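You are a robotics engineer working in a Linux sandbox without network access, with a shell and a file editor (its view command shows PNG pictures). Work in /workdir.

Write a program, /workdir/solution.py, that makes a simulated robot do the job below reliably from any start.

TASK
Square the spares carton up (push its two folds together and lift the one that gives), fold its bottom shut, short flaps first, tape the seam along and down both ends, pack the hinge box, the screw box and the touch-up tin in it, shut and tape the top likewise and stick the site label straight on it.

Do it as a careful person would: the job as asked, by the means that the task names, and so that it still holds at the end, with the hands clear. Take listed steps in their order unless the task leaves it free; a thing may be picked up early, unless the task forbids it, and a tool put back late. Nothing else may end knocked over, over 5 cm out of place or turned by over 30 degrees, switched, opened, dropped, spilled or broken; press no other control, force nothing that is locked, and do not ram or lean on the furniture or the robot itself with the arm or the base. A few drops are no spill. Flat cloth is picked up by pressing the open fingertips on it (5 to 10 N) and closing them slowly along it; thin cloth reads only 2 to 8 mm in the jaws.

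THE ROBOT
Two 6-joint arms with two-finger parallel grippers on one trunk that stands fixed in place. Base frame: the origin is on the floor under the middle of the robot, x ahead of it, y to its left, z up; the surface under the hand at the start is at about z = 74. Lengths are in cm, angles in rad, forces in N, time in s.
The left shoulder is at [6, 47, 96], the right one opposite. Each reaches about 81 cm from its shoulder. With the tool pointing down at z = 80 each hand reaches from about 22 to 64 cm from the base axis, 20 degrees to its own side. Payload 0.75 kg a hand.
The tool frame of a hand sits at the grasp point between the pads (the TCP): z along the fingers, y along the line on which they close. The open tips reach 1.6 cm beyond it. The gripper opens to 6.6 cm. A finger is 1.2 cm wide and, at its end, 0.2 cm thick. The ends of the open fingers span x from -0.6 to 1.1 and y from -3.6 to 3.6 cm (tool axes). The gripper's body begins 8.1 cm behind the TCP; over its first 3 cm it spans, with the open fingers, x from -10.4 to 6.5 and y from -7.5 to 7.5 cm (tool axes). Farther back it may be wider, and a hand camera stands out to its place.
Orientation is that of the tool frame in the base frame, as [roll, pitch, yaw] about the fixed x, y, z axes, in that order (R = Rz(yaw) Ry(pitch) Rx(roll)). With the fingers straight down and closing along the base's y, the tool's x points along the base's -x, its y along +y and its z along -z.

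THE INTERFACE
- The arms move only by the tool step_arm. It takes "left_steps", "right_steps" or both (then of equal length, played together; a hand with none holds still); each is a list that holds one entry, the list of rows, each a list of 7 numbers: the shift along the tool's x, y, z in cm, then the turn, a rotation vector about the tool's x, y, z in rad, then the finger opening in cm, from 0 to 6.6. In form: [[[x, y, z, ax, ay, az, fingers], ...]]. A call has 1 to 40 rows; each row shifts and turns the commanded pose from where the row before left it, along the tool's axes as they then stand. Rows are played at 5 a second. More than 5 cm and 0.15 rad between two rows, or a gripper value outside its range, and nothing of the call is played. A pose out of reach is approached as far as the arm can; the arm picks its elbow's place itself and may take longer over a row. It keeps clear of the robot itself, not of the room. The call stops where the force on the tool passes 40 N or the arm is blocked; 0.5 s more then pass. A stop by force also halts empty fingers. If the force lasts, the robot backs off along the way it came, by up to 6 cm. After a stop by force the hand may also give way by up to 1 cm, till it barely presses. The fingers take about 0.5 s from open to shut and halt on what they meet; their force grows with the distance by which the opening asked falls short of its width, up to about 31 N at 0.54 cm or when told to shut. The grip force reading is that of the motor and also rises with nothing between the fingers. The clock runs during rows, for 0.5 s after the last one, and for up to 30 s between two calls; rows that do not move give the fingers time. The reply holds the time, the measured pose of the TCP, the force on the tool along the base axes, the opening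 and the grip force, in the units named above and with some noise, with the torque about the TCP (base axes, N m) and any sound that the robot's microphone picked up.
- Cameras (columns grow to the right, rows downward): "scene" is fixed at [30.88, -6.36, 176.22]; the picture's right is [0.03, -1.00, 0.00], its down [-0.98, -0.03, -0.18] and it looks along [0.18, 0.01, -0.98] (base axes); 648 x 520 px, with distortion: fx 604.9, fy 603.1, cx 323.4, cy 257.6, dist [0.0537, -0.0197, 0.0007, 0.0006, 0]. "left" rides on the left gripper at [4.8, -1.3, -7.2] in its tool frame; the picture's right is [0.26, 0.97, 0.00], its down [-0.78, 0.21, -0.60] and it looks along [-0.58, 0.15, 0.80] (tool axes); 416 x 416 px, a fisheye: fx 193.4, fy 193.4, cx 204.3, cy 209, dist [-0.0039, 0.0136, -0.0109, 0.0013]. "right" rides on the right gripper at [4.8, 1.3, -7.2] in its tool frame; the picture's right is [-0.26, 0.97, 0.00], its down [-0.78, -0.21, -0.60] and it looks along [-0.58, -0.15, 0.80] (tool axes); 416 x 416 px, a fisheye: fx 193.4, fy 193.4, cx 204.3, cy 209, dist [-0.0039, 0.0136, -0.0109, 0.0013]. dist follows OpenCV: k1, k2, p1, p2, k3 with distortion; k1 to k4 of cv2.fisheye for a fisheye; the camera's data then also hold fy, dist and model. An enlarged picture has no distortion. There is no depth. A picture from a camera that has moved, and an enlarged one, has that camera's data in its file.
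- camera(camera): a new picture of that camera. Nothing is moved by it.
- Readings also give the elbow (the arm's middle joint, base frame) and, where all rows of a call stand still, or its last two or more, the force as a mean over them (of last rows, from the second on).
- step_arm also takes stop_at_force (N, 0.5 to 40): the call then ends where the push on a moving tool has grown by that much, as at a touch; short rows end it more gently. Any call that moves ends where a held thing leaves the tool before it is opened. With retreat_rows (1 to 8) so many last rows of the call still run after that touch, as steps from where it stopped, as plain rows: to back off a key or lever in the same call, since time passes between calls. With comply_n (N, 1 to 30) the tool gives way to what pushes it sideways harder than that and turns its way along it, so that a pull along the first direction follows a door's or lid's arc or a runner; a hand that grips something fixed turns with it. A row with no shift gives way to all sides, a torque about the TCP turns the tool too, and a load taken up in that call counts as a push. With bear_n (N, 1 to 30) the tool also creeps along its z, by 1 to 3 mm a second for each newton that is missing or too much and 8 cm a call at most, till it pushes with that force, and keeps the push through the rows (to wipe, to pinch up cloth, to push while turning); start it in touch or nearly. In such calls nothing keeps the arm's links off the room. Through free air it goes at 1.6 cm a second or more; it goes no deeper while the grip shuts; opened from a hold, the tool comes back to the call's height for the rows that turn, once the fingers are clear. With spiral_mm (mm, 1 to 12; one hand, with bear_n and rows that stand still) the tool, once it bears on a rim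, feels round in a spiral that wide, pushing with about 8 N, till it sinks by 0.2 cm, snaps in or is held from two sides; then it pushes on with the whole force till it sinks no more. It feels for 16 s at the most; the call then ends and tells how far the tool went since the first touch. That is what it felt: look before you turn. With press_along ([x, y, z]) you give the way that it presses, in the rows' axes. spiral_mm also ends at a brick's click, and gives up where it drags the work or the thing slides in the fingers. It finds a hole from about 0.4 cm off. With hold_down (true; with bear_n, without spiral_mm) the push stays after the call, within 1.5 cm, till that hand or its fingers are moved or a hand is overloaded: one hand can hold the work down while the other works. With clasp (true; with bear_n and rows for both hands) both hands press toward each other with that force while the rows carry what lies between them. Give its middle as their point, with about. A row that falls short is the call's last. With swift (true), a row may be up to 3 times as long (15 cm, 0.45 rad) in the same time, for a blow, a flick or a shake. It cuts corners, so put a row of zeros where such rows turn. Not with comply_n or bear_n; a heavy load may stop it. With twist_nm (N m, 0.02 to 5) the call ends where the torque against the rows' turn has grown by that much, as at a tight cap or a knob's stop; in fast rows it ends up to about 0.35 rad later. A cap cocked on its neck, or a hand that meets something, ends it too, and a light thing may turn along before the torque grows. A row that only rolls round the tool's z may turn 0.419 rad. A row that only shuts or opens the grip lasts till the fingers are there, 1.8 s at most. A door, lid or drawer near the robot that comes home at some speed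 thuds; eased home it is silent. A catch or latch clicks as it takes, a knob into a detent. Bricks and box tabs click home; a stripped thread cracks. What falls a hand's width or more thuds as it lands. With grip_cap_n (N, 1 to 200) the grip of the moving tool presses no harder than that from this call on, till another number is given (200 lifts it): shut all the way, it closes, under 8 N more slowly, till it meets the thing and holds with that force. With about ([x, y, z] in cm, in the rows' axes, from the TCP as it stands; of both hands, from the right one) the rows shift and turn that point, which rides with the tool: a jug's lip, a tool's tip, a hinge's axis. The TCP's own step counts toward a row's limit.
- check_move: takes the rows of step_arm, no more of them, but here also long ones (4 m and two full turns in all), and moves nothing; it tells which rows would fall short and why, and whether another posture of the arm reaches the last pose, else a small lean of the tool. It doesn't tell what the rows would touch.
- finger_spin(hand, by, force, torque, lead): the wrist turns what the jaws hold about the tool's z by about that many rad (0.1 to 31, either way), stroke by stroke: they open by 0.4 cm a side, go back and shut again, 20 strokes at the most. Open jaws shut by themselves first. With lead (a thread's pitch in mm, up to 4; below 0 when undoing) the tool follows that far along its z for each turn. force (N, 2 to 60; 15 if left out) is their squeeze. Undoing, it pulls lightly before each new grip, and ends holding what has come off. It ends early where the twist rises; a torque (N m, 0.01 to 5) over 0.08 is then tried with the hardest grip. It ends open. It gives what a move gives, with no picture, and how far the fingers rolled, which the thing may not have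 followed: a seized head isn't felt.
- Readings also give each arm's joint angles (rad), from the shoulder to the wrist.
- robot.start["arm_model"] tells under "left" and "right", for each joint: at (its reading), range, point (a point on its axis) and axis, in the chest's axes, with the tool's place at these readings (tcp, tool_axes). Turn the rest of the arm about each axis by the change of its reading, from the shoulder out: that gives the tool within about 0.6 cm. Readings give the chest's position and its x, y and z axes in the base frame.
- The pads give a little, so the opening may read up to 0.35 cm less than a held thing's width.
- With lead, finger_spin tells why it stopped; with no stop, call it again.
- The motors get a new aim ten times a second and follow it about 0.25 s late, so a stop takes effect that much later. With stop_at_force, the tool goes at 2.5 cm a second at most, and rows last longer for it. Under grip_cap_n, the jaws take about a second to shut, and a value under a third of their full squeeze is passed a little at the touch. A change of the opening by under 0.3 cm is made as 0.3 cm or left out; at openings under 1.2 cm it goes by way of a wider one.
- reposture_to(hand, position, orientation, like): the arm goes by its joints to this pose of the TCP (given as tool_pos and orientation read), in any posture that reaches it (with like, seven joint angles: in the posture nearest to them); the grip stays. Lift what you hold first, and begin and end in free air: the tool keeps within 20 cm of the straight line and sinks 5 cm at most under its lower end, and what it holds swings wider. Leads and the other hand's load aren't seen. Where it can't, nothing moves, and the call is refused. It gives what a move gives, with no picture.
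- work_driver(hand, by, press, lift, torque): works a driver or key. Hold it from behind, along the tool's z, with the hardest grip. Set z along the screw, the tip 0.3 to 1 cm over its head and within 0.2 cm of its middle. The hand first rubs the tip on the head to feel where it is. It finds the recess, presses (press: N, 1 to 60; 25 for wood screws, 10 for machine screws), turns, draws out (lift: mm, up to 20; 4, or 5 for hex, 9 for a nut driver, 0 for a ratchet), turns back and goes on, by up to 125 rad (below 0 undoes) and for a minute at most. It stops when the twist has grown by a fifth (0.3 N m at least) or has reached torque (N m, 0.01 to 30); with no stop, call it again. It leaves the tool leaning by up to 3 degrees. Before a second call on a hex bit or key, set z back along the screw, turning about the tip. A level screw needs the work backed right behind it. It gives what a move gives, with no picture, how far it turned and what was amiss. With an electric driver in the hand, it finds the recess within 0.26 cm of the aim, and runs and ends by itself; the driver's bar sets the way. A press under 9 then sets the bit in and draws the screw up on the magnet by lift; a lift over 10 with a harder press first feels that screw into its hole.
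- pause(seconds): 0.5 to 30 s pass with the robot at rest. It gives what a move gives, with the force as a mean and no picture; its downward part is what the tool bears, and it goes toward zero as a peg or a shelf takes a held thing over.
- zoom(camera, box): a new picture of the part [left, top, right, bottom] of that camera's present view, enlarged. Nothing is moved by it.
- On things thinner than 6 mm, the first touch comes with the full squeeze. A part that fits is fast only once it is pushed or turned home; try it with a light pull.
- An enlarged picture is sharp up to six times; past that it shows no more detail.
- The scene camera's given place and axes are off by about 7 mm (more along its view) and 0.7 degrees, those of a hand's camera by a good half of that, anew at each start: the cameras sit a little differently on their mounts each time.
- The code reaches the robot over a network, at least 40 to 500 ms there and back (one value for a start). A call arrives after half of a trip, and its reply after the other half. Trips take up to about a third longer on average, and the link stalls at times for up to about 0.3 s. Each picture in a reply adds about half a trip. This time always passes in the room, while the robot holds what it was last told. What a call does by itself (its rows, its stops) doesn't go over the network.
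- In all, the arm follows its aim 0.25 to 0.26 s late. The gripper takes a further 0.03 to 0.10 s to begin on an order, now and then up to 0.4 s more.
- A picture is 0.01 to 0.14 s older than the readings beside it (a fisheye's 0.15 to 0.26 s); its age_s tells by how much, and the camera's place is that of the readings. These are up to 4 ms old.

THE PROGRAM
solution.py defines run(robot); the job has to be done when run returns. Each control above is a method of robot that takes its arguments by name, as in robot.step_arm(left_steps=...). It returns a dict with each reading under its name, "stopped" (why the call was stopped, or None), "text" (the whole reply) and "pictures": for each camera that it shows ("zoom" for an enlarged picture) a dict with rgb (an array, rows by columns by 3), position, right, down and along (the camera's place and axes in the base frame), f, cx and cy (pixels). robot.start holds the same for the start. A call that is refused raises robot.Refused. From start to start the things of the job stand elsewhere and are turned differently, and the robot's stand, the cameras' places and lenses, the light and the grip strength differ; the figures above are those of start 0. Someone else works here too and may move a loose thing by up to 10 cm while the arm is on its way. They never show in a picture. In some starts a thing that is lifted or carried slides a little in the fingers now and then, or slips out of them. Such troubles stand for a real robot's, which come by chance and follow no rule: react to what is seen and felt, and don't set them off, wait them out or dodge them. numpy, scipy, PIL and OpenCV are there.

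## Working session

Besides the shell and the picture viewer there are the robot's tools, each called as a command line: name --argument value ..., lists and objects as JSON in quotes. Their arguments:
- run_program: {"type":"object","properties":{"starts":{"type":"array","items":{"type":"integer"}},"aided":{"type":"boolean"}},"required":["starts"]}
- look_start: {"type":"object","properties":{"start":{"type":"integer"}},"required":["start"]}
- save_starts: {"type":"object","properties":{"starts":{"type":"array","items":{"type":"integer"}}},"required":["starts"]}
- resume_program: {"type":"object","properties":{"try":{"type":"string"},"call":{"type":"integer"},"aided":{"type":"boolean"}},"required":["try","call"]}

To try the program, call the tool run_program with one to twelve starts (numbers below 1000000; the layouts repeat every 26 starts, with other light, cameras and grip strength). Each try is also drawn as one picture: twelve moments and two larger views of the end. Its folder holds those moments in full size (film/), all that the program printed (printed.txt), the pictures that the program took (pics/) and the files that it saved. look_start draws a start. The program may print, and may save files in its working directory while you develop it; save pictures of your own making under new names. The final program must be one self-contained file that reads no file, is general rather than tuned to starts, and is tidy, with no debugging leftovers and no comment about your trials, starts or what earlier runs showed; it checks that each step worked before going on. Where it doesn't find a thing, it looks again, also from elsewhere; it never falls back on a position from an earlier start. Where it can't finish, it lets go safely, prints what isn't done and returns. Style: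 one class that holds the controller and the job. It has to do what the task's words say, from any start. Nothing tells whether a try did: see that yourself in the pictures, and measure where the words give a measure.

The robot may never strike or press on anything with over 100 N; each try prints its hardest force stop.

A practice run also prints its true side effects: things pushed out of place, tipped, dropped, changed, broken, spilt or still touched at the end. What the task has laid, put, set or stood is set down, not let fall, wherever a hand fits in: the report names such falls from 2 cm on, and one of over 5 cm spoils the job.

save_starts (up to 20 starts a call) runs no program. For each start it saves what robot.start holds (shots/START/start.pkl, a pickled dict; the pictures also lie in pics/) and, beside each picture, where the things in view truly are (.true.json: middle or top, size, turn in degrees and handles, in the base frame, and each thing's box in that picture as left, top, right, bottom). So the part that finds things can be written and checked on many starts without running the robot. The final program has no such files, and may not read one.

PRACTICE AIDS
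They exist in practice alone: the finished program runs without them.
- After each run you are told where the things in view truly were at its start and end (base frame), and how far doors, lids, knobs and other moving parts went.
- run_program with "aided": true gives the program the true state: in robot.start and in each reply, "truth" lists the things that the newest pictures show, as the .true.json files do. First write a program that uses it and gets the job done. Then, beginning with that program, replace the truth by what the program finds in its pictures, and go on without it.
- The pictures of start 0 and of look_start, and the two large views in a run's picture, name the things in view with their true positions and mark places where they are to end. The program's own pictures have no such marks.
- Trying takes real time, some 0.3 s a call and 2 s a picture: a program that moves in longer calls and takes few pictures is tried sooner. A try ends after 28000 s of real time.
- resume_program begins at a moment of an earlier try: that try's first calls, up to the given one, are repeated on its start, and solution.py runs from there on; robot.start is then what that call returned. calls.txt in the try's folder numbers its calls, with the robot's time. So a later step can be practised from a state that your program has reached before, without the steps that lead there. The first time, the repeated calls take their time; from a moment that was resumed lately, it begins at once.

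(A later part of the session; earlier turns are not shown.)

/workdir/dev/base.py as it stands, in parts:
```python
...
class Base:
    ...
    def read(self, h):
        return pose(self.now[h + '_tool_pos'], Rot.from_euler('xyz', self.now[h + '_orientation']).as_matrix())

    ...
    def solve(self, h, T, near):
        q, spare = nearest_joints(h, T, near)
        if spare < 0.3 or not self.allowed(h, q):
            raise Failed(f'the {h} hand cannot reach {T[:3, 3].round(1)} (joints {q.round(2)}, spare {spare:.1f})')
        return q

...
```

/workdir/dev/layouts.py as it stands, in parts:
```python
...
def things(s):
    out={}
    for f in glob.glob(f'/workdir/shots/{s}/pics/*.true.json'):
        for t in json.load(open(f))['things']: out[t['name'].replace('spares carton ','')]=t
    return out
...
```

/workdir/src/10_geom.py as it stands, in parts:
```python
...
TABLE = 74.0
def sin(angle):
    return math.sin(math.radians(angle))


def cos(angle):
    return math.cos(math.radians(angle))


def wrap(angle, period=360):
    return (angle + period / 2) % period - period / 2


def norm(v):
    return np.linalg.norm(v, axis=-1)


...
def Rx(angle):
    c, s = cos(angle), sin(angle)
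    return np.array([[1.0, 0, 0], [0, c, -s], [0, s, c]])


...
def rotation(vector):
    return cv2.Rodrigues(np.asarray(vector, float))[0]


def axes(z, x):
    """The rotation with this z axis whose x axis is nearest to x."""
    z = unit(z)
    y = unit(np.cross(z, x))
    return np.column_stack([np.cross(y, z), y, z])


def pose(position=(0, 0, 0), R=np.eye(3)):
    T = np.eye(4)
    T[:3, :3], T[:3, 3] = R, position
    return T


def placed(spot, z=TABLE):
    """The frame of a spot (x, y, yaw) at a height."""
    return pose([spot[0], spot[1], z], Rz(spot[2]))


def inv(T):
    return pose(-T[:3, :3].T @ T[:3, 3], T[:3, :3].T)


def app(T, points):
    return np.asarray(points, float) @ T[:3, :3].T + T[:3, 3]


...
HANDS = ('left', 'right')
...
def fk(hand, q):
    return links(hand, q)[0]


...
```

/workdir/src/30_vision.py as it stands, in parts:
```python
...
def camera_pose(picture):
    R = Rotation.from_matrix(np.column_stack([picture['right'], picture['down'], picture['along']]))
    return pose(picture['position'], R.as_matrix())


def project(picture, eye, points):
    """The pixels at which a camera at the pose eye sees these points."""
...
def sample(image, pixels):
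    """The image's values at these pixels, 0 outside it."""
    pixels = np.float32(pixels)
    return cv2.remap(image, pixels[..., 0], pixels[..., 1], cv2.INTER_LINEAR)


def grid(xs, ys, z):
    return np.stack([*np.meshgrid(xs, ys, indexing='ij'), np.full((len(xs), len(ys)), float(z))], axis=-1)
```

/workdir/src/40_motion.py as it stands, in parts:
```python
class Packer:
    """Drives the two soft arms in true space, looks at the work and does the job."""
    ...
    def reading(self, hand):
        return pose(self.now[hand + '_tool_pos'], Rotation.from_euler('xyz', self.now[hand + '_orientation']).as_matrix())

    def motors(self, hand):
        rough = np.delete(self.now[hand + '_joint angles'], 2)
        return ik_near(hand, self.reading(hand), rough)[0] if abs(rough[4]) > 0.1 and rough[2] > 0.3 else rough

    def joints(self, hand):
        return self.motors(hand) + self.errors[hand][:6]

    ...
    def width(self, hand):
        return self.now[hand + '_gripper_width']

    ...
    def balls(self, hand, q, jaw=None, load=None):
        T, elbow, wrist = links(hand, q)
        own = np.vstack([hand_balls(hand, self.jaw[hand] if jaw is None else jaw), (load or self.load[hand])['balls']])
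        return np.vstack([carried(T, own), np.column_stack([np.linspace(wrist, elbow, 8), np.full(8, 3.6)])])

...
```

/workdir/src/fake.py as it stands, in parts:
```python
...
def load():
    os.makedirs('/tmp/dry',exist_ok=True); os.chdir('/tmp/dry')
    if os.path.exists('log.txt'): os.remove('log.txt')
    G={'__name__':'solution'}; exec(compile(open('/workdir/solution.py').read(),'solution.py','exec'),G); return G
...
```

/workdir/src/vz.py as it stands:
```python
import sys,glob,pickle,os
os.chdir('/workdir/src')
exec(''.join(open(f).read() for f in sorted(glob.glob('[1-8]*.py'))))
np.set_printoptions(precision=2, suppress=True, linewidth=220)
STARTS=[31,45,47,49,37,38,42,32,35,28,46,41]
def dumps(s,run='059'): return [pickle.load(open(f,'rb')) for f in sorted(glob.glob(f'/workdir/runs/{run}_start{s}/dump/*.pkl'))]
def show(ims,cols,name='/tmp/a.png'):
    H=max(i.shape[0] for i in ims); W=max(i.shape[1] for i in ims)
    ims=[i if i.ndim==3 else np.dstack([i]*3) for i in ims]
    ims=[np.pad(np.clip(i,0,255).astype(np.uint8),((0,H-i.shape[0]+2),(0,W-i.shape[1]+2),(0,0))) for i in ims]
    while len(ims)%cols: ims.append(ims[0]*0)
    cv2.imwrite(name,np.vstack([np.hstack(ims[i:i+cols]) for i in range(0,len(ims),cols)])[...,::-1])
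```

View /tmp/a.png

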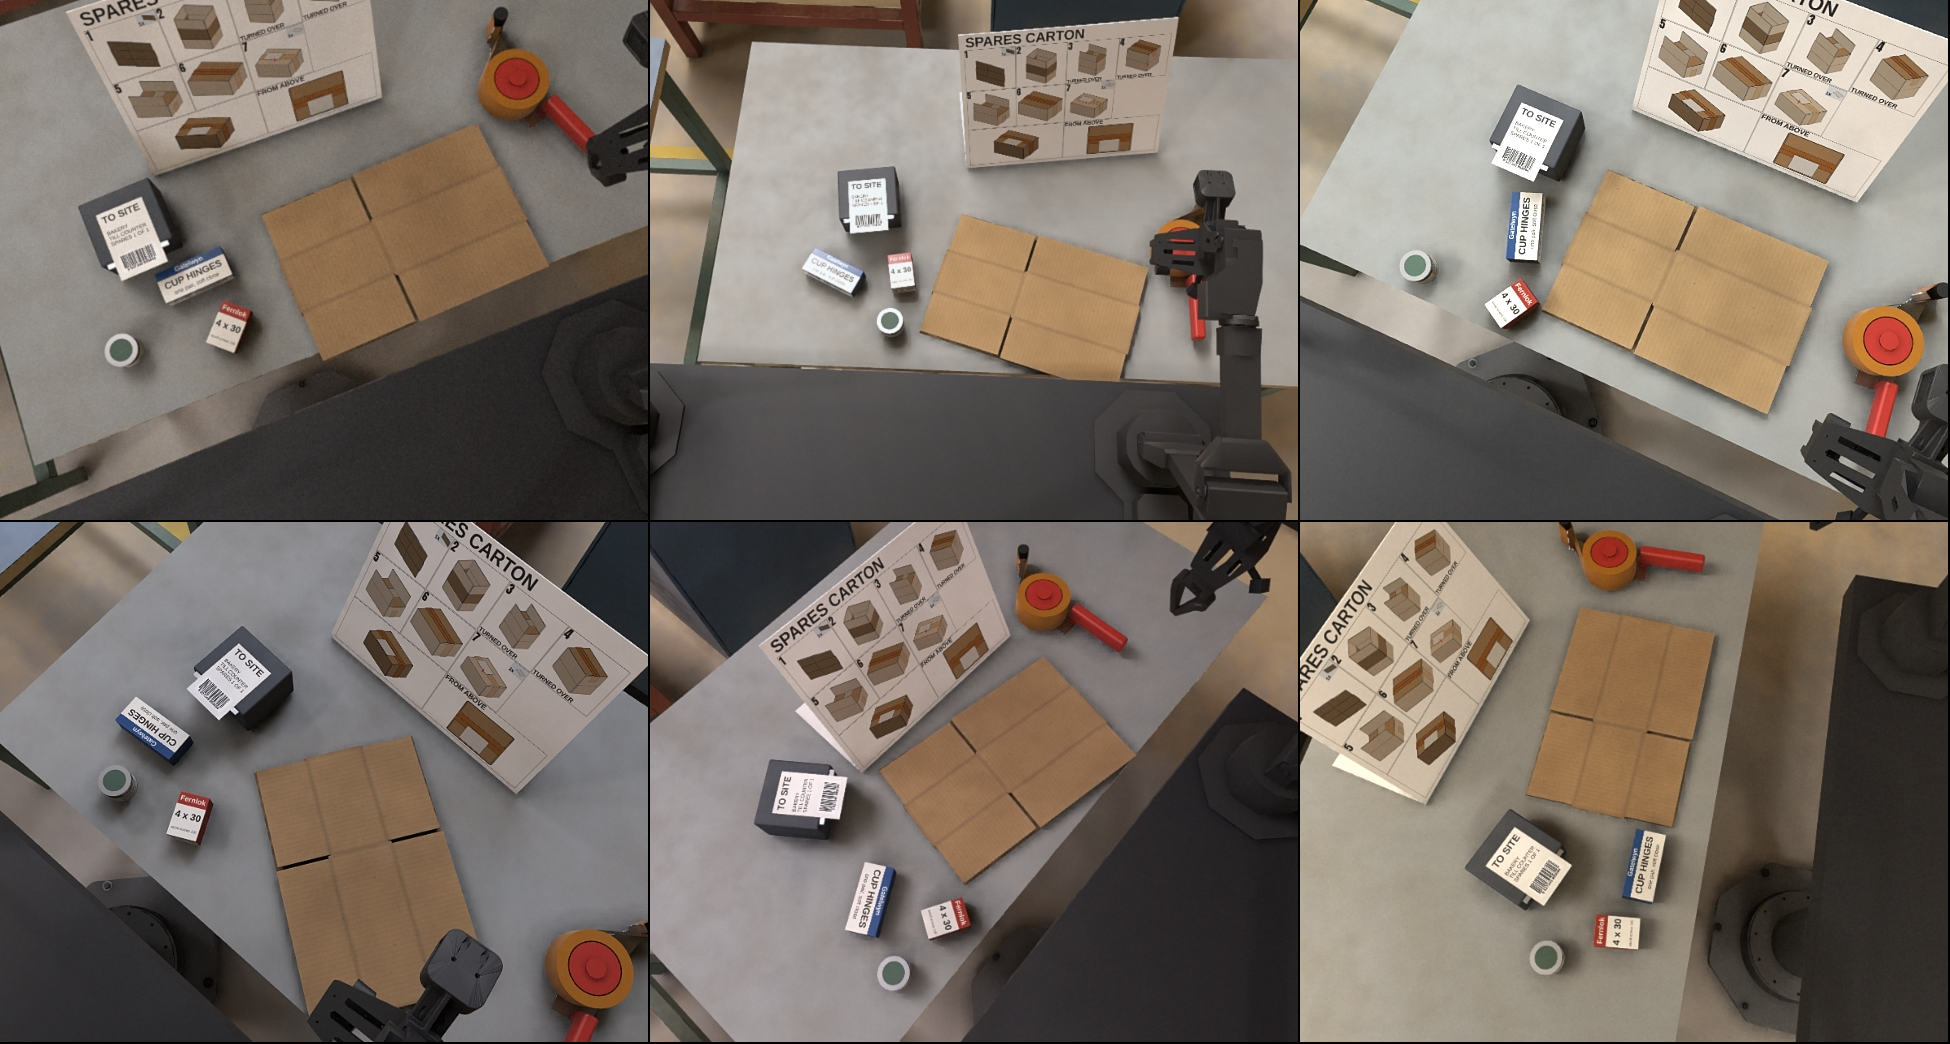

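```bash
cd /workdir/src
cat > /tmp/v2.py <<'E'
exec(open('/workdir/src/vz.py').read())
def grey(p):
    P=grid(np.arange(36,75,1.),np.arange(-62,40,1.),74); eye=camera_pose(p)
    c=sample(p['rgb'],project(p,eye,P)).reshape(-1,3).astype(float)+1
    a=(c[:,0]-c[:,2])/(c[:,0]+c[:,2]); L=c.mean(1)
    ok=(abs(a)<0.17)&(L>0.55*np.percentile(L[L>2],80))
    return np.median(c[ok],0),ok.sum()
for s in STARTS:
    d=dumps(s); out=[]
    for cam in ('scene','right','left'):
        g=np.array([grey(x['pic'])[0] for x in d if x['src']==cam and (cam!='scene' or 'dist' in x['pic'])])
        a=(g[:,0]-g[:,2])/(g[:,0]+g[:,2]); L=g.mean(1)
        out.append(f"{cam} {g[0].round()} L {L.min():.0f}-{L.max():.0f} a {a.min():.2f}..{a.max():.2f}")
    print(s,' | '.join(out))
d=dumps(45)
show([x['pic']['rgb'] for x in d if x['src']!='scene'][1::2][:12],4)
E
python3 /tmp/v2.py
```

```text
31 scene [135. 130. 124.] L 130-130 a 0.04..0.04 | right [140. 133. 126.] L 126-149 a 0.03..0.05 | left [155. 143. 134.] L 141-176 a 0.05..0.07
45 scene [173. 166. 160.] L 166-166 a 0.04..0.04 | right [198. 190. 181.] L 171-191 a 0.04..0.05 | left [189. 171. 156.] L 147-199 a 0.08..0.11
47 scene [186. 186. 179.] L 184-184 a 0.02..0.02 | right [147. 146. 140.] L 132-152 a 0.01..0.02 | left [183. 191. 185.] L 156-223 a -0.02..0.00
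49 scene [129. 128. 129.] L 129-129 a 0.00..0.00 | right [153. 163. 170.] L 149-173 a -0.06..-0.04 | left [150. 144. 139.] L 140-180 a 0.02..0.04
37 scene [157. 149. 148.] L 151-151 a 0.03..0.03 | right [160. 157. 156.] L 139-168 a 0.01..0.04 | left [186. 177. 172.] L 141-190 a 0.03..0.07
38 scene [139. 129. 115.] L 128-128 a 0.09..0.09 | right [152. 144. 132.] L 123-149 a 0.06..0.08 | left [147. 135. 120.] L 127-156 a 0.07..0.10
42 scene [170. 171. 171.] L 171-171 a -0.00..-0.00 | right [183. 183. 185.] L 168-191 a -0.01..-0.01 | left [201. 203. 206.] L 178-224 a -0.02..-0.00
32 scene [127. 129. 133.] L 130-130 a -0.02..-0.02 | right [152. 157. 165.] L 140-166 a -0.09..0.07 | left [175. 175. 178.] L 138-203 a -0.01..0.01
35 scene [157. 156. 151.] L 155-155 a 0.02..0.02 | right [186. 174. 163.] L 121-201 a 0.04..0.07 | left [176. 176. 173.] L 153-219 a -0.00..0.02
28 scene [150. 144. 143.] L 146-146 a 0.02..0.02 | right [213. 213. 210.] L 183-218 a 0.00..0.01 | left [187. 188. 187.] L 147-187 a -0.02..0.02
46 scene [146. 143. 144.] L 144-144 a 0.01..0.01 | right [163. 158. 159.] L 127-160 a 0.01..0.03 | left [165. 144. 136.] L 133-155 a 0.09..0.10
41 scene [133. 125. 123.] L 127-127 a 0.04..0.04 | right [132. 128. 128.] L 125-166 a 0.01..0.03 | left [161. 155. 156.] L 143-195 a 0.01..0.05
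```

View /tmp/a.png

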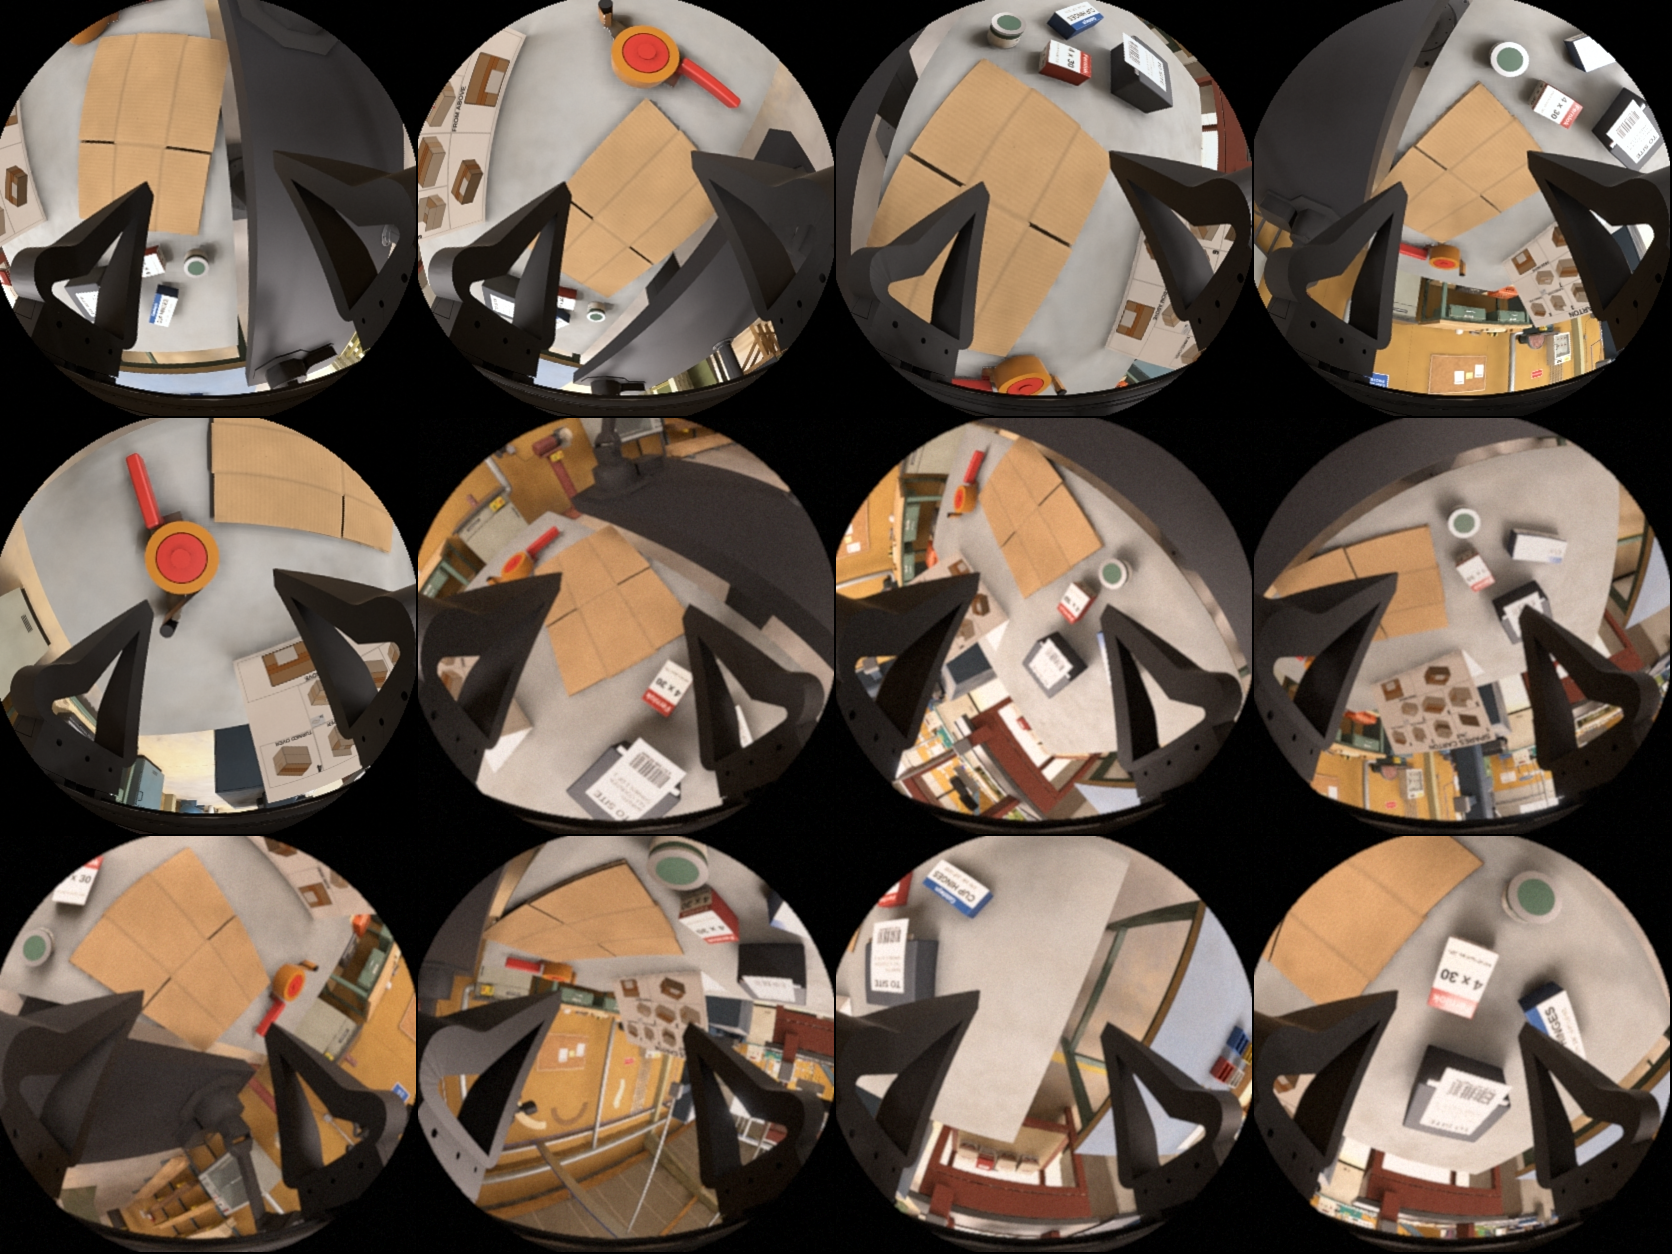

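```bash
cd /workdir/src; cat > 20_shapes.py <<'E'
# ---------------------------------------------------------------- the things

GOODS = {'hinge box': (11.5, 5.2, 3.6), 'screw box': (7.2, 4.8, 3.8), 'tin': (5.1, 5.1, 4.0)}
RIM = {'inverted': 92.8, 'upright': 84.4}  # height of the upper long flaps' creases
LABEL_HEIGHT = 81.5


def part(colour, middle, size, rounded=False):
    return colour, pose(middle), np.array(size) / 2, rounded


def moved(T, parts):
    return [(colour, T @ frame, half, rounded) for colour, frame, half, rounded in parts]


def tube(corner, upper=(0, 0, 0, 0), lower=(0, 0, 0, 0)):
    """The carton about its middle, x along the seam, z up; flaps in the order +x, -x, +y, -y, 90 when shut."""
    across, parts = cos(corner) * X + sin(corner) * Y, []
    for i, (middle, along) in enumerate([(12 * X, across), (-12 * X, -across), (8.5 * across, -X), (-8.5 * across, X)]):
        wall = pose(middle, axes(Z, along)) @ pose(-0.2 * Y)
        length, crease = (17, 4.7) if i < 2 else (24, 5.1)
        parts += moved(wall, [part('card', (0, 0, 0), (length, 0.4, 2 * crease))])
        for end, angle in ((1, upper[i]), (-1, lower[i])):
            flap = part('card', (0, 0, 4.3 * end), (length - 0.6, 0.4, 8.6))
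            parts += moved(wall @ pose(end * crease * Z, Rx(-end * angle)), [flap])
    return parts


def lying(spot):
    """The middle of the carton as it lies on a long wall; the spot is that wall's, yaw along the tube, then the corner angle."""
    return placed(spot) @ pose([0, -8.5 * cos(spot[3]), 0.4 + 8.5 * sin(spot[3])], np.column_stack([-Y, Z, -X]))


def printed(colour, size, band):
    """A box with a coloured band (middle, size) on its white lid."""
    return [part('any', (0, 0, size[2] / 2), size), part('white', (0, 0, size[2]), (*size[:2], 0.02)),
            part(colour, (*band[0], size[2]), (*band[1], 0.04))]


SHAPES = {
    'hinge box': printed('blue', GOODS['hinge box'], ((0, 1.85), (11.5, 1.5))),
    'screw box': printed('red', GOODS['screw box'], ((2.5, 0), (2.2, 4.8))),
    'tin': [part('green', (0, 0, 4), (3.5, 3.5, 0.02), True)],
    'gun': [part('red', (3.7, 1.3, 5.5), (6.6, 6.6, 0.02), True), part('orange', (3.7, 1.3, 5.4), (11, 11, 0.02), True),
            part('red', (-8.75, -0.9, 2.9), (13.1, 2.2, 2.2))],
    'label': [part('pale', (0, 0, 7.5), (11.4, 7.6, 0.02)), part('dark', (2.6, 0, 3.7), (11.8, 12, 7.4))],
}


def shape(name, spot):
    """A thing's parts: colour, frame, half sizes and whether it is a disc."""
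    if name == 'flat':
        return moved(lying([*spot[:3], 2]), tube(2))
    if name == 'lying':
        return moved(lying(spot), tube(spot[3]))
    if name in RIM:
        return moved(placed(spot, RIM[name] - 5.1), tube(spot[3], spot[4:], [90 * (name == 'upright')] * 4))
    return moved(placed(spot), SHAPES[name])


E
cat > 30_vision.py <<'E'
# ---------------------------------------------------------------- pictures

def camera_pose(picture):
    R = Rotation.from_matrix(np.column_stack([picture['right'], picture['down'], picture['along']]))
    return pose(picture['position'], R.as_matrix())


def project(picture, eye, points):
    """The pixels at which a camera at the pose eye sees these points."""
    d = (np.asarray(points, float) - eye[:3, 3]) @ eye[:3, :3]
    x, y, z = d[..., 0], d[..., 1], d[..., 2]
    if picture.get('model') == 'fisheye':
        r = np.hypot(x, y) + 1e-9
        angle = np.arctan2(r, z)
        scale = angle * np.polyval([*picture['dist'][::-1], 1], np.minimum(angle, 1.3) ** 2) / r
        x, y = x * scale, y * scale
    else:
        x, y = x / z, y / z
        k1, k2, p1, p2, k3 = picture.get('dist', np.zeros(5))
        r2 = np.minimum(x * x + y * y, 1.5)
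        scale = 1 + r2 * (k1 + r2 * (k2 + r2 * k3))
        x, y = x * scale + 2 * p1 * x * y + p2 * (r2 + 2 * x * x), y * scale + 2 * p2 * x * y + p1 * (r2 + 2 * y * y)
    return np.stack([picture['cx'] + picture['f'] * x, picture['cy'] + picture.get('fy', picture['f']) * y], axis=-1)


def sample(image, pixels):
    """The image's values at these pixels, 0 outside it."""
    pixels = np.float32(pixels)
    return cv2.remap(image, pixels[..., 0], pixels[..., 1], cv2.INTER_LINEAR)


def grid(xs, ys, z):
    return np.stack([*np.meshgrid(xs, ys, indexing='ij'), np.full((len(xs), len(ys)), float(z))], axis=-1)


def ramp(value, low, high):
    return np.clip((value - low) / (high - low), 0, 1)


def table_grey(picture):
    points = grid(np.arange(36, 75), np.arange(-62, 40), TABLE)
    rgb = sample(picture['rgb'], project(picture, camera_pose(picture), points)).reshape(-1, 3) + 1.0
    light = rgb.mean(axis=1)
    plain = (np.abs(rgb[:, 0] - rgb[:, 2]) < 0.34 * light) & (light > 0.55 * np.percentile(light[light > 2], 80))
    return np.float32(np.median(rgb[plain], axis=0))


def colour_maps(picture, grey):
    """How well each pixel fits each of the things' colours, from 0 to 1."""
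    rgb = cv2.GaussianBlur(np.float32(picture['rgb']), (0, 0), 0.7) / grey
    r, g, b = rgb.transpose(2, 0, 1) + 0.03
    warm, rosy, light = (r - b) / (r + b), (r - g) / (r + g), rgb.mean(axis=2)
    maps = {'card': ramp(warm, 0.12, 0.22) * ramp(warm, 0.56, 0.48) * ramp(rosy, 0.24, 0.18) * ramp(light, 0.1, 0.2),
            'orange': ramp(warm, 0.42, 0.55) * ramp(rosy, 0.42, 0.34),
            'red': ramp(rosy, 0.04, 0.14) * ramp(rosy / np.maximum(warm, 0.01), 0.6, 0.8),
            'blue': ramp(warm, -0.04, -0.16) * ramp(light, 0.15, 0.3),
            'green': ramp(rosy, -0.03, -0.08) * ramp(g - b, 0, 0.04),
            'white': ramp(light, 0.95, 1.25) * ramp(np.abs(warm), 0.2, 0.1),
            'pale': ramp(light, 0.55, 1.05),
            'dark': ramp(light, 0.7, 0.5) * ramp(np.abs(warm), 0.3, 0.2),
            'known': np.ones_like(light), 'rgb': rgb}
    if picture.get('model') == 'fisheye':
        rows, columns = np.indices(light.shape)
        maps['known'] *= np.hypot(columns - picture['cx'], rows - picture['cy']) < 195
    return maps


def cast(origin, points, parts):
    """The colour that each ray from the origin through the points meets first, '' for none."""
    depth, first = np.full(points.shape[:-1], np.inf), np.full(points.shape[:-1], -1)
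    for i, (_, frame, half, rounded) in enumerate(parts):
        start, way = app(inv(frame), origin) / half, (points - origin) @ frame[:3, :3] / half + 1e-9
        ends = (-1 - start) / way, (1 - start) / way
        near, far = np.minimum(*ends).max(axis=-1), np.maximum(*ends).min(axis=-1)
        hit = (0 < near) & (near < far) & (near < depth)
        if rounded:
            hit &= norm((start + near[..., None] * way)[..., :2]) < 1
        depth[hit], first[hit] = near[hit], i
    return np.array([p[0] for p in parts] + [''])[first]


def hidden(origin, points, balls):
    """Whether one of the balls lies between the origin and each point."""
    way, to = points - origin, balls[:, :3] - origin
    along = way @ to.T / norm(way)[..., None]
    inside = ((to ** 2).sum(axis=1) - along ** 2 < balls[:, 3] ** 2) & (along > 0) & (along < norm(way)[..., None] + 1)
    return inside.any(axis=-1)


def edge_points(half, rounded):
    """Points along a part's edges and the edges' directions, in its own frame."""
    if rounded:
        angles = np.linspace(0, 2 * math.pi, 32, endpoint=False)
        c, s = np.cos(angles), np.sin(angles)
        return np.column_stack([c, s, np.ones(32)]) * half, np.column_stack([-s, c, np.zeros(32)])
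    points, directions = [], []
    for axis in np.flatnonzero(half > 0.5):
        steps = np.linspace(-1, 1, int(5 * math.sqrt(half[axis])) + 4)[1:-1]
        for corner, step in itertools.product(itertools.product((-1, 1), repeat=2), steps):
            if half[2] > 0.05 or corner[1] > 0:
                points.append(np.insert(np.array(corner, float), axis, step) * half)
                directions.append(np.eye(3)[axis])
    return np.array(points), np.array(directions)


def placed_points(parts, index, local):
    frames = np.array([p[1] for p in parts])[index]
    return np.einsum('nij,nj->ni', frames[:, :3, :3], local) + frames[:, :3, 3]


def outline(view, eye, parts, reach):
    """Matches the outlines of a thing's colours with edges up to reach (cm) away in the picture.

    Gives the parts' numbers, points in their frames, the pixels found for them and the edges' normals there.
    """
    picture, maps, origin = view['picture'], view['maps'], eye[:3, 3]
    marks = [(i, *edge_points(p[2], p[3])) for i, p in enumerate(parts) if p[0] in TRACED]
    index = np.concatenate([[i] * len(points) for i, points, _ in marks])
    local, directions = (np.vstack([m[k] for m in marks]) for k in (1, 2))
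    points, colour = placed_points(parts, index, local), np.array([p[0] for p in parts])[index]
    directions = placed_points(parts, index, local + directions) - points
    side = np.cross(directions, points - origin)
    side /= norm(side)[:, None] + 1e-9
    pixel = norm(points - origin) / picture['f']
    offsets = np.column_stack([-2.5 * pixel, -0.2 * pixel, 0.2 * pixel, 2.5 * pixel])
    seen = cast(origin, points[:, None] + offsets[..., None] * side[:, None], parts)
    own = seen == colour[:, None]
    side[own[:, 3]] *= -1
    at = project(picture, eye, points)
    keep = (own[:, 0] == own[:, 1]) & (own[:, 1] != own[:, 2]) & (own[:, 2] == own[:, 3]) & (seen != 'any').all(axis=1)
    keep &= (colour != 'pale') | (seen == 'dark').any(axis=1)
    keep &= (sample(maps['known'], at[None])[0] > 0.9) & ~hidden(origin, points, view['arms'])
    if not keep.any():
        return index[keep], local[keep], at[keep], at[keep], 0
    index, local, points, colour, directions, side, at = (a[keep] for a in (index, local, points, colour, directions, side, at))
    normal = (project(picture, eye, points + 0.05 * directions) - at)[:, ::-1] * [1, -1]
    normal *= np.sign(((project(picture, eye, points + 0.05 * side) - at) * normal).sum(axis=1, keepdims=True)) / norm(normal)[:, None]
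    span = np.maximum(reach / pixel[keep], 1.5)[:, None]
    steps = np.arange(-math.ceil(span.max()) - 3, math.ceil(span.max()) + 3.1, 0.5)
    line = at[:, None] + steps[:, None] * normal[:, None]
    fits = sum(sample(maps[c], line) * (colour == c)[:, None] for c in set(colour))
    dark, known = sample(maps['dark'], line), sample(maps['known'], line)
    drop = (fits[:, :-12] + fits[:, 3:-9] - fits[:, 9:-3] - fits[:, 12:]) / 2 * (known[:, 12:] > 0.9) * (np.abs(steps[6:-6]) <= span)
    drop *= (dark[:, 12:] < 0.5) | (colour == 'pale')[:, None]
    best = (drop - 0.15 * np.abs(steps[6:-6]) / span).argmax(axis=1)
    found = at + steps[6:-6][best][:, None] * normal
    profile = sample(maps['rgb'], found[:, None] + np.linspace(-2.5, 2.5, 11)[:, None] * normal[:, None])
    contrast = profile[:, :1] - profile[:, -1:]
    share = np.clip(((profile - profile[:, -1:]) * contrast).sum(axis=2) / ((contrast ** 2).sum(axis=2) + 1e-6), 0, 1)
    found += ((share.sum(axis=1) - 0.5) / 2 - 2.5)[:, None] * normal
    good = drop[np.arange(len(best)), best] > 0.35
    return index[good], local[good], found[good], normal[good], len(good)


def match(view, eye, name, spot, reach, turns):
    """The best match of a thing within reach (cm) of a spot and at these turns from it, and its score up to 1."""
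    parts = shape(name, spot)
    height = max(p[1][2, 3] for p in parts)
    radius = max(norm(p[1][:2, 3] - spot[:2]) + norm(p[2]) for p in parts) + 3
    step = max(0.25, radius / 50)
    inner, outer = (np.arange(-int(r / step), int(r / step) + 1) * step for r in (radius, radius + reach))
    plane = grid(spot[0] + outer, spot[1] + outer, height)
    pixels = project(view['picture'], eye, plane)
    known = sample(view['maps']['known'], pixels) * ~hidden(eye[:3, 3], plane, view['arms'])
    maps = {c: np.float32((sample(view['maps'][c], pixels) - 0.35) * known) for c in {p[0] for p in parts} - {'any'}}
    ring = cv2.getStructuringElement(cv2.MORPH_ELLIPSE, (11, 11))
    best = (-1, spot)
    for turn in turns:
        turned = np.r_[spot[:2], spot[2] + turn, spot[3:]]
        seen = cast(eye[:3, 3], grid(spot[0] + inner, spot[1] + inner, height), shape(name, turned))
        score = 0
        for colour, values in maps.items():
            inside = seen == colour
            around = (cv2.dilate(np.uint8(inside), ring) > 0) & ~inside & (seen != 'any')
            weights = np.float32(inside / max(1, inside.sum()) - around / max(1, around.sum()))
            score = score + cv2.matchTemplate(values, weights, cv2.TM_CCORR) / len(maps)
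        where = np.array(np.unravel_index(score.argmax(), score.shape))
        if score.max() > best[0]:
            best = (float(score.max()), np.r_[turned[:2] + (where - (len(score) - 1) / 2) * step, turned[2:]])
    return best


TRACED = ('card', 'red', 'blue', 'green', 'pale')

E
cat > 50_seeing.py <<'E'

    # ------------------------------------------------------------ looking

    def view(self, camera, picture):
        """A picture with what is needed to measure in it."""
        if camera not in self.grey:
            self.grey[camera] = table_grey(picture)
        arms = [self.balls(h, self.joints(h), self.width(h)) for h in HANDS if h != camera]
        view = {'camera': camera, 'picture': picture, 'maps': colour_maps(picture, self.grey[camera]),
                'arms': np.vstack(arms), 'mount': camera_pose(picture)}
        if camera in HANDS:
            view.update(motors=self.motors(camera), mount=inv(self.reading(camera)) @ view['mount'])
        return view

    def eye(self, view, error=None):
        """Where the camera of a view truly was."""
        error = self.errors[view['camera']] if error is None else error
        T = view['mount'] @ pose(error[-6:-3], rotation(error[-3:]))
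        return fk(view['camera'], view['motors'] + error[:6]) @ T if 'motors' in view else T

    def fit(self, views, spots, reaches, calibrate=False):
        """Moves the things (and the cameras' and joints' errors) till their outlines lie on those in the views.

        Gives the spots, and for each thing the share of its outline that was found there.
        """
        state = {name: np.array(spot, float) for name, spot in spots.items()}
        prior = {name: (spot.copy(), SPOT_SPREAD[:len(spot)]) for name, spot in state.items()}
        for camera in {view['camera'] for view in views} if calibrate else ():
            state[camera] = self.errors[camera]
            prior[camera] = (0, ERROR_SPREAD[camera in HANDS])
        ends = np.cumsum([0] + [len(x) for x in state.values()])
        columns = {key: slice(a, b) for key, a, b in zip(state, ends, ends[1:])}
        for reach in reaches:
            bodies = {name: [shape(name, state[name] + d) for d in nudges(prior[name][1])] for name in spots}
            slopes, misses, noise, names, sought = [], [], [], [], dict.fromkeys(spots, 0)
            for view in views:
                camera, picture = view['camera'], view['picture']
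                eyes = [self.eye(view, state[camera] + d) for d in nudges(prior[camera][1])] if calibrate else [self.eye(view)]
                for name, body in bodies.items():
                    index, local, found, normal, count = outline(view, eyes[0], body[0], reach)
                    sought[name] += count
                    if len(index) < 4:
                        continue
                    points = [placed_points(parts, index, local) for parts in body]
                    slope = np.zeros((len(index), ends[-1]))
                    for key, pairs in ((name, [(eyes[0], p) for p in points]), (camera, [(e, points[0]) for e in eyes])):
                        miss = np.column_stack([((project(picture, *pair) - found) * normal).sum(axis=1) for pair in pairs])
                        if key in columns:
                            slope[:, columns[key]] = (miss[:, 1:] - miss[:, :1]) / NUDGE
                    pixel = norm(points[0] - eyes[0][:3, 3]) / picture['f']
                    slopes.append(slope), misses.append(miss[:, 0]), noise.append(np.hypot(0.4, max(0.06, reach / 5) / pixel))
                    names += [name] * len(index)
            if not names:
                return spots, dict.fromkeys(spots, 0.0)
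            noise = np.concatenate(noise)
            slope, miss = np.vstack(slopes) / noise[:, None], np.concatenate(misses) / noise
            drift, step = np.concatenate([(state[key] - prior[key][0]) / prior[key][1] for key in state]), np.zeros(ends[-1])
            for _ in range(8):
                weighted = slope.T / (1 + (miss + slope @ step) ** 2) / 6
                step = -np.linalg.solve(weighted @ slope + np.eye(ends[-1]), weighted @ miss + drift)
            for key in state:
                state[key] += step[columns[key]] * prior[key][1]
        close = np.array(names)[np.abs(miss + slope @ step) < 2]
        self.last = dict(miss=miss + slope @ step, noise=noise, cov=np.linalg.inv(weighted @ slope + np.eye(ends[-1])), columns=columns, sought=sought)
        return {name: state[name] for name in spots}, {name: (close == name).sum() / max(sought[name], 12) for name in spots}
E
cat >> 30_vision.py <<'E'
SPOT_SPREAD = np.array([3.0, 3, 10, 10, 20, 20, 20, 20])
ERROR_SPREAD = np.repeat([0.8, 0.012], 3), np.repeat([0.04, 0.3, 0.006], [6, 3, 3])  # of the scene camera; of an arm and its camera
NUDGE = 0.001


def nudges(spread):
    return np.vstack([0 * spread, NUDGE * np.diag(spread)])

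E
cat > vz.py <<'E'
import sys,glob,pickle,os,time
os.chdir('/workdir/src')
exec(''.join(open(f).read() for f in sorted(glob.glob('[1-8]*.py'))))
np.set_printoptions(precision=2, suppress=True, linewidth=220)
STARTS=[31,45,47,49,37,38,42,32,35,28,46,41]
def dumps(s,run='059'): return [pickle.load(open(f,'rb')) for f in sorted(glob.glob(f'/workdir/runs/{run}_start{s}/dump/*.pkl'))]
def show(ims,cols,name='/tmp/a.png'):
    H=max(i.shape[0] for i in ims); W=max(i.shape[1] for i in ims)
    ims=[i if i.ndim==3 else np.dstack([i]*3) for i in ims]
    ims=[np.pad(np.clip(i,0,255).astype(np.uint8),((0,H-i.shape[0]+2),(0,W-i.shape[1]+2),(0,0))) for i in ims]
    while len(ims)%cols: ims.append(ims[0]*0)
    cv2.imwrite(name,np.vstack([np.hstack(ims[i:i+cols]) for i in range(0,len(ims),cols)])[...,::-1])
class R0:
    def __init__(s,now): s.start=now
def setup(ds):
    b=Packer(R0(ds[0]['now'])); vs=[]
    for d in ds:
        b.now=d['now']; vs.append(b.view(d['src'],d['pic']))
    return b,vs
def truths(things):
    o={}
    for n,k,dy in (('flat','spares carton',90),('hinge box','hinge box',0),('screw box','screw box',90),('tin','touch-up tin',0),('gun','red tape gun',0),('label','site label',90)):
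        if k in things: t=things[k]; o[n]=np.array([*t['centre'][:2],wrap(t['yaw']+dy)],float)
    return o
def draw(b,v,spots,reach=0.4,scale=1,crop=None):
    im=cv2.resize(v['picture']['rgb'],None,fx=scale,fy=scale,interpolation=cv2.INTER_CUBIC); eye=b.eye(v)
    for n,s in spots.items():
        parts=shape(n,s); i,l,f,nn,c=outline(v,eye,parts,reach)
        if len(i):
            for p,q in zip(project(v['picture'],eye,placed_points(parts,i,l)),f):
                cv2.circle(im,tuple(int(round(a)) for a in (q+.5)*scale-.5),0 if scale<2 else 1,(255,0,255),-1); cv2.circle(im,tuple(int(round(a)) for a in (p+.5)*scale-.5),0 if scale<2 else 1,(0,255,0),-1)
    return im
E
cat > /tmp/v3.py <<'E'
exec(open('/workdir/src/vz.py').read())
for s in STARTS:
    ds=dumps(s); b,vs=setup(ds); tr=truths(ds[-1]['things']); t=time.time()
    sc,sp=match(vs[0],b.eye(vs[0]),'flat',np.array([44,-13,0.]),22,range(-48,49,4)); t1=time.time()-t
    sp1,sh=b.fit(vs[:1],{'flat':sp},(1,.5,.3))
    cal=[v for v in vs if v['camera']=='right'][:9]+[v for v in vs if v['camera']=='left'][:9]+vs[:1]
    sp2,sh2=b.fit(cal,sp1,(5,4,3,2,1.2,.7,.4,.3),True)
    print(s,f'{sc:.2f}',sp-tr['flat'],sp1['flat']-tr['flat'],sp2['flat']-tr['flat'],f"{sh['flat']:.2f} {sh2['flat']:.2f} med {np.median(abs(b.last['miss']*b.last['noise'])):.2f} t {t1:.1f} {time.time()-t:.1f}",np.degrees(b.errors['right'][:6]).round(1),np.degrees(b.errors['left'][:6]).round(1))
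    pickle.dump((b.errors,sp2),open(f'/tmp/cal{s}.pkl','wb'))
E
python3 /tmp/v3.py
```

```text
31 0.91 [ 0.62 -0.78  2.  ] [ 0.77 -0.5   0.08] [-0.13 -0.34 -0.6 ] 0.59 0.68 med 0.20 t 0.5 4.8 [-0.9 -0.2 -0.   0.7  1.3  0.5] [ 0.9 -0.  -0.3 -1.5 -0.3 -0.9]
45 0.93 [-0.28 -0.08  0.  ] [-0.42 -0.07  0.22] [ 0.51 -0.22 -0.18] 0.47 0.71 med 0.27 t 0.4 3.9 [-1.  -0.6  0.6  1.4 -1.2  0.4] [-0.4 -0.6 -0.1  1.9 -1.2  4.1]
47 0.97 [ 1.09 -1.38  0.  ] [ 1.09 -1.6   0.24] [0.4  0.23 0.32] 0.71 0.71 med 0.23 t 0.3 3.8 [ 0.8  0.  -0.5 -1.2 -0.7  2.7] [ 0.9  0.1 -0.1 -3.4 -0.5 -2.6]
49 0.79 [-1.92  0.45  0.  ] [-2.42 -0.05  0.27] [0.32 0.58 0.65] 0.76 0.68 med 0.24 t 0.3 3.9 [ 1.7 -0.  -0.2 -2.7 -1.2 -3.8] [ 0.3  0.2  0.3 -4.2  2.2 -1.5]
37 0.95 [-0.7   1.11  0.  ] [-0.61  0.67  0.04] [0.67 0.34 0.13] 0.71 0.72 med 0.24 t 0.3 3.8 [-0.6 -0.4  0.2  2.4 -2.2  0.6] [-0.6  0.1 -0.2  0.5 -0.4  2.5]
38 0.93 [-0.43 -0.48  1.  ] [ 0.22 -0.59 -1.53] [-0.41 -0.82 -0.56] 0.69 0.67 med 0.25 t 0.3 3.8 [-0.6 -0.2  0.1 -0.8  2.2  2.4] [-0.1 -0.4  0.3  2.1  0.2 -3. ]
42 0.93 [ 0.53 -0.09 -1.  ] [ 0.58 -0.98 -0.11] [ 0.48 -0.01  0.16] 0.53 0.69 med 0.23 t 0.3 3.7 [-2.3 -0.3 -0.2  6.3 -0.1  3.3] [-0.  -0.1 -0.  -0.5 -0.3 -1.2]
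32 0.95 [1.21 0.82 1.  ] [ 1.59  0.98 -0.23] [0.89 0.81 1.28] 0.62 0.65 med 0.26 t 0.3 3.7 [ 2.3 -0.1  0.3 -3.  -5.1  2.4] [ 0.1  0.1  0.2 -4.   0.9  1.2]
35 0.95 [-2.19 -0.33  0.  ] [-2.09 -0.09 -0.09] [0.33 0.41 0.62] 0.66 0.73 med 0.21 t 0.3 3.7 [ 0.6 -0.2  0.1 -0.5 -1.8  0.1] [-0.6 -0.2  0.1  0.1  0.8 -1.2]
28 0.95 [-1.67  0.59  0.  ] [-1.81  0.69 -0.39] [ 0.21 -0.57 -1.41] 0.39 0.64 med 0.27 t 0.3 3.7 [-1.8 -0.6  0.3  2.   1.4 -1.7] [ 1.3  0.1 -0.2 -1.  -3.   2.7]
46 0.96 [-1.12 -0.22  0.  ] [-0.46 -0.16 -1.  ] [ 0.43 -0.96 -1.33] 0.61 0.74 med 0.25 t 0.3 3.7 [-2.1 -0.6  0.4  1.9  1.4 -1.5] [ 0.4 -0.1 -0.7  1.9 -1.6 -1. ]
41 0.95 [-1.6   2.17 -1.  ] [-1.73  2.08 -0.2 ] [0.25 0.61 0.56] 0.68 0.75 med 0.22 t 0.3 3.7 [-0.1 -0.5  0.3  2.1 -2.  -0.3] [-0.8 -0.3  0.3  0.3  1.4  0.6]
```

```bash
cd /workdir/src; cat > /tmp/v4.py <<'E'
exec(open('/workdir/src/vz.py').read())
s=47
ds=dumps(s); b,vs=setup(ds); b.errors,sp=pickle.load(open(f'/tmp/cal{s}.pkl','rb'))
R=[v for v in vs if v['camera']=='right']; L=[v for v in vs if v['camera']=='left']
show([draw(b,v,sp,scale=2.4) for v in (R[2],R[5],L[1],L[5])],2)
E
python3 /tmp/v4.py
```

```text
(no output)
```

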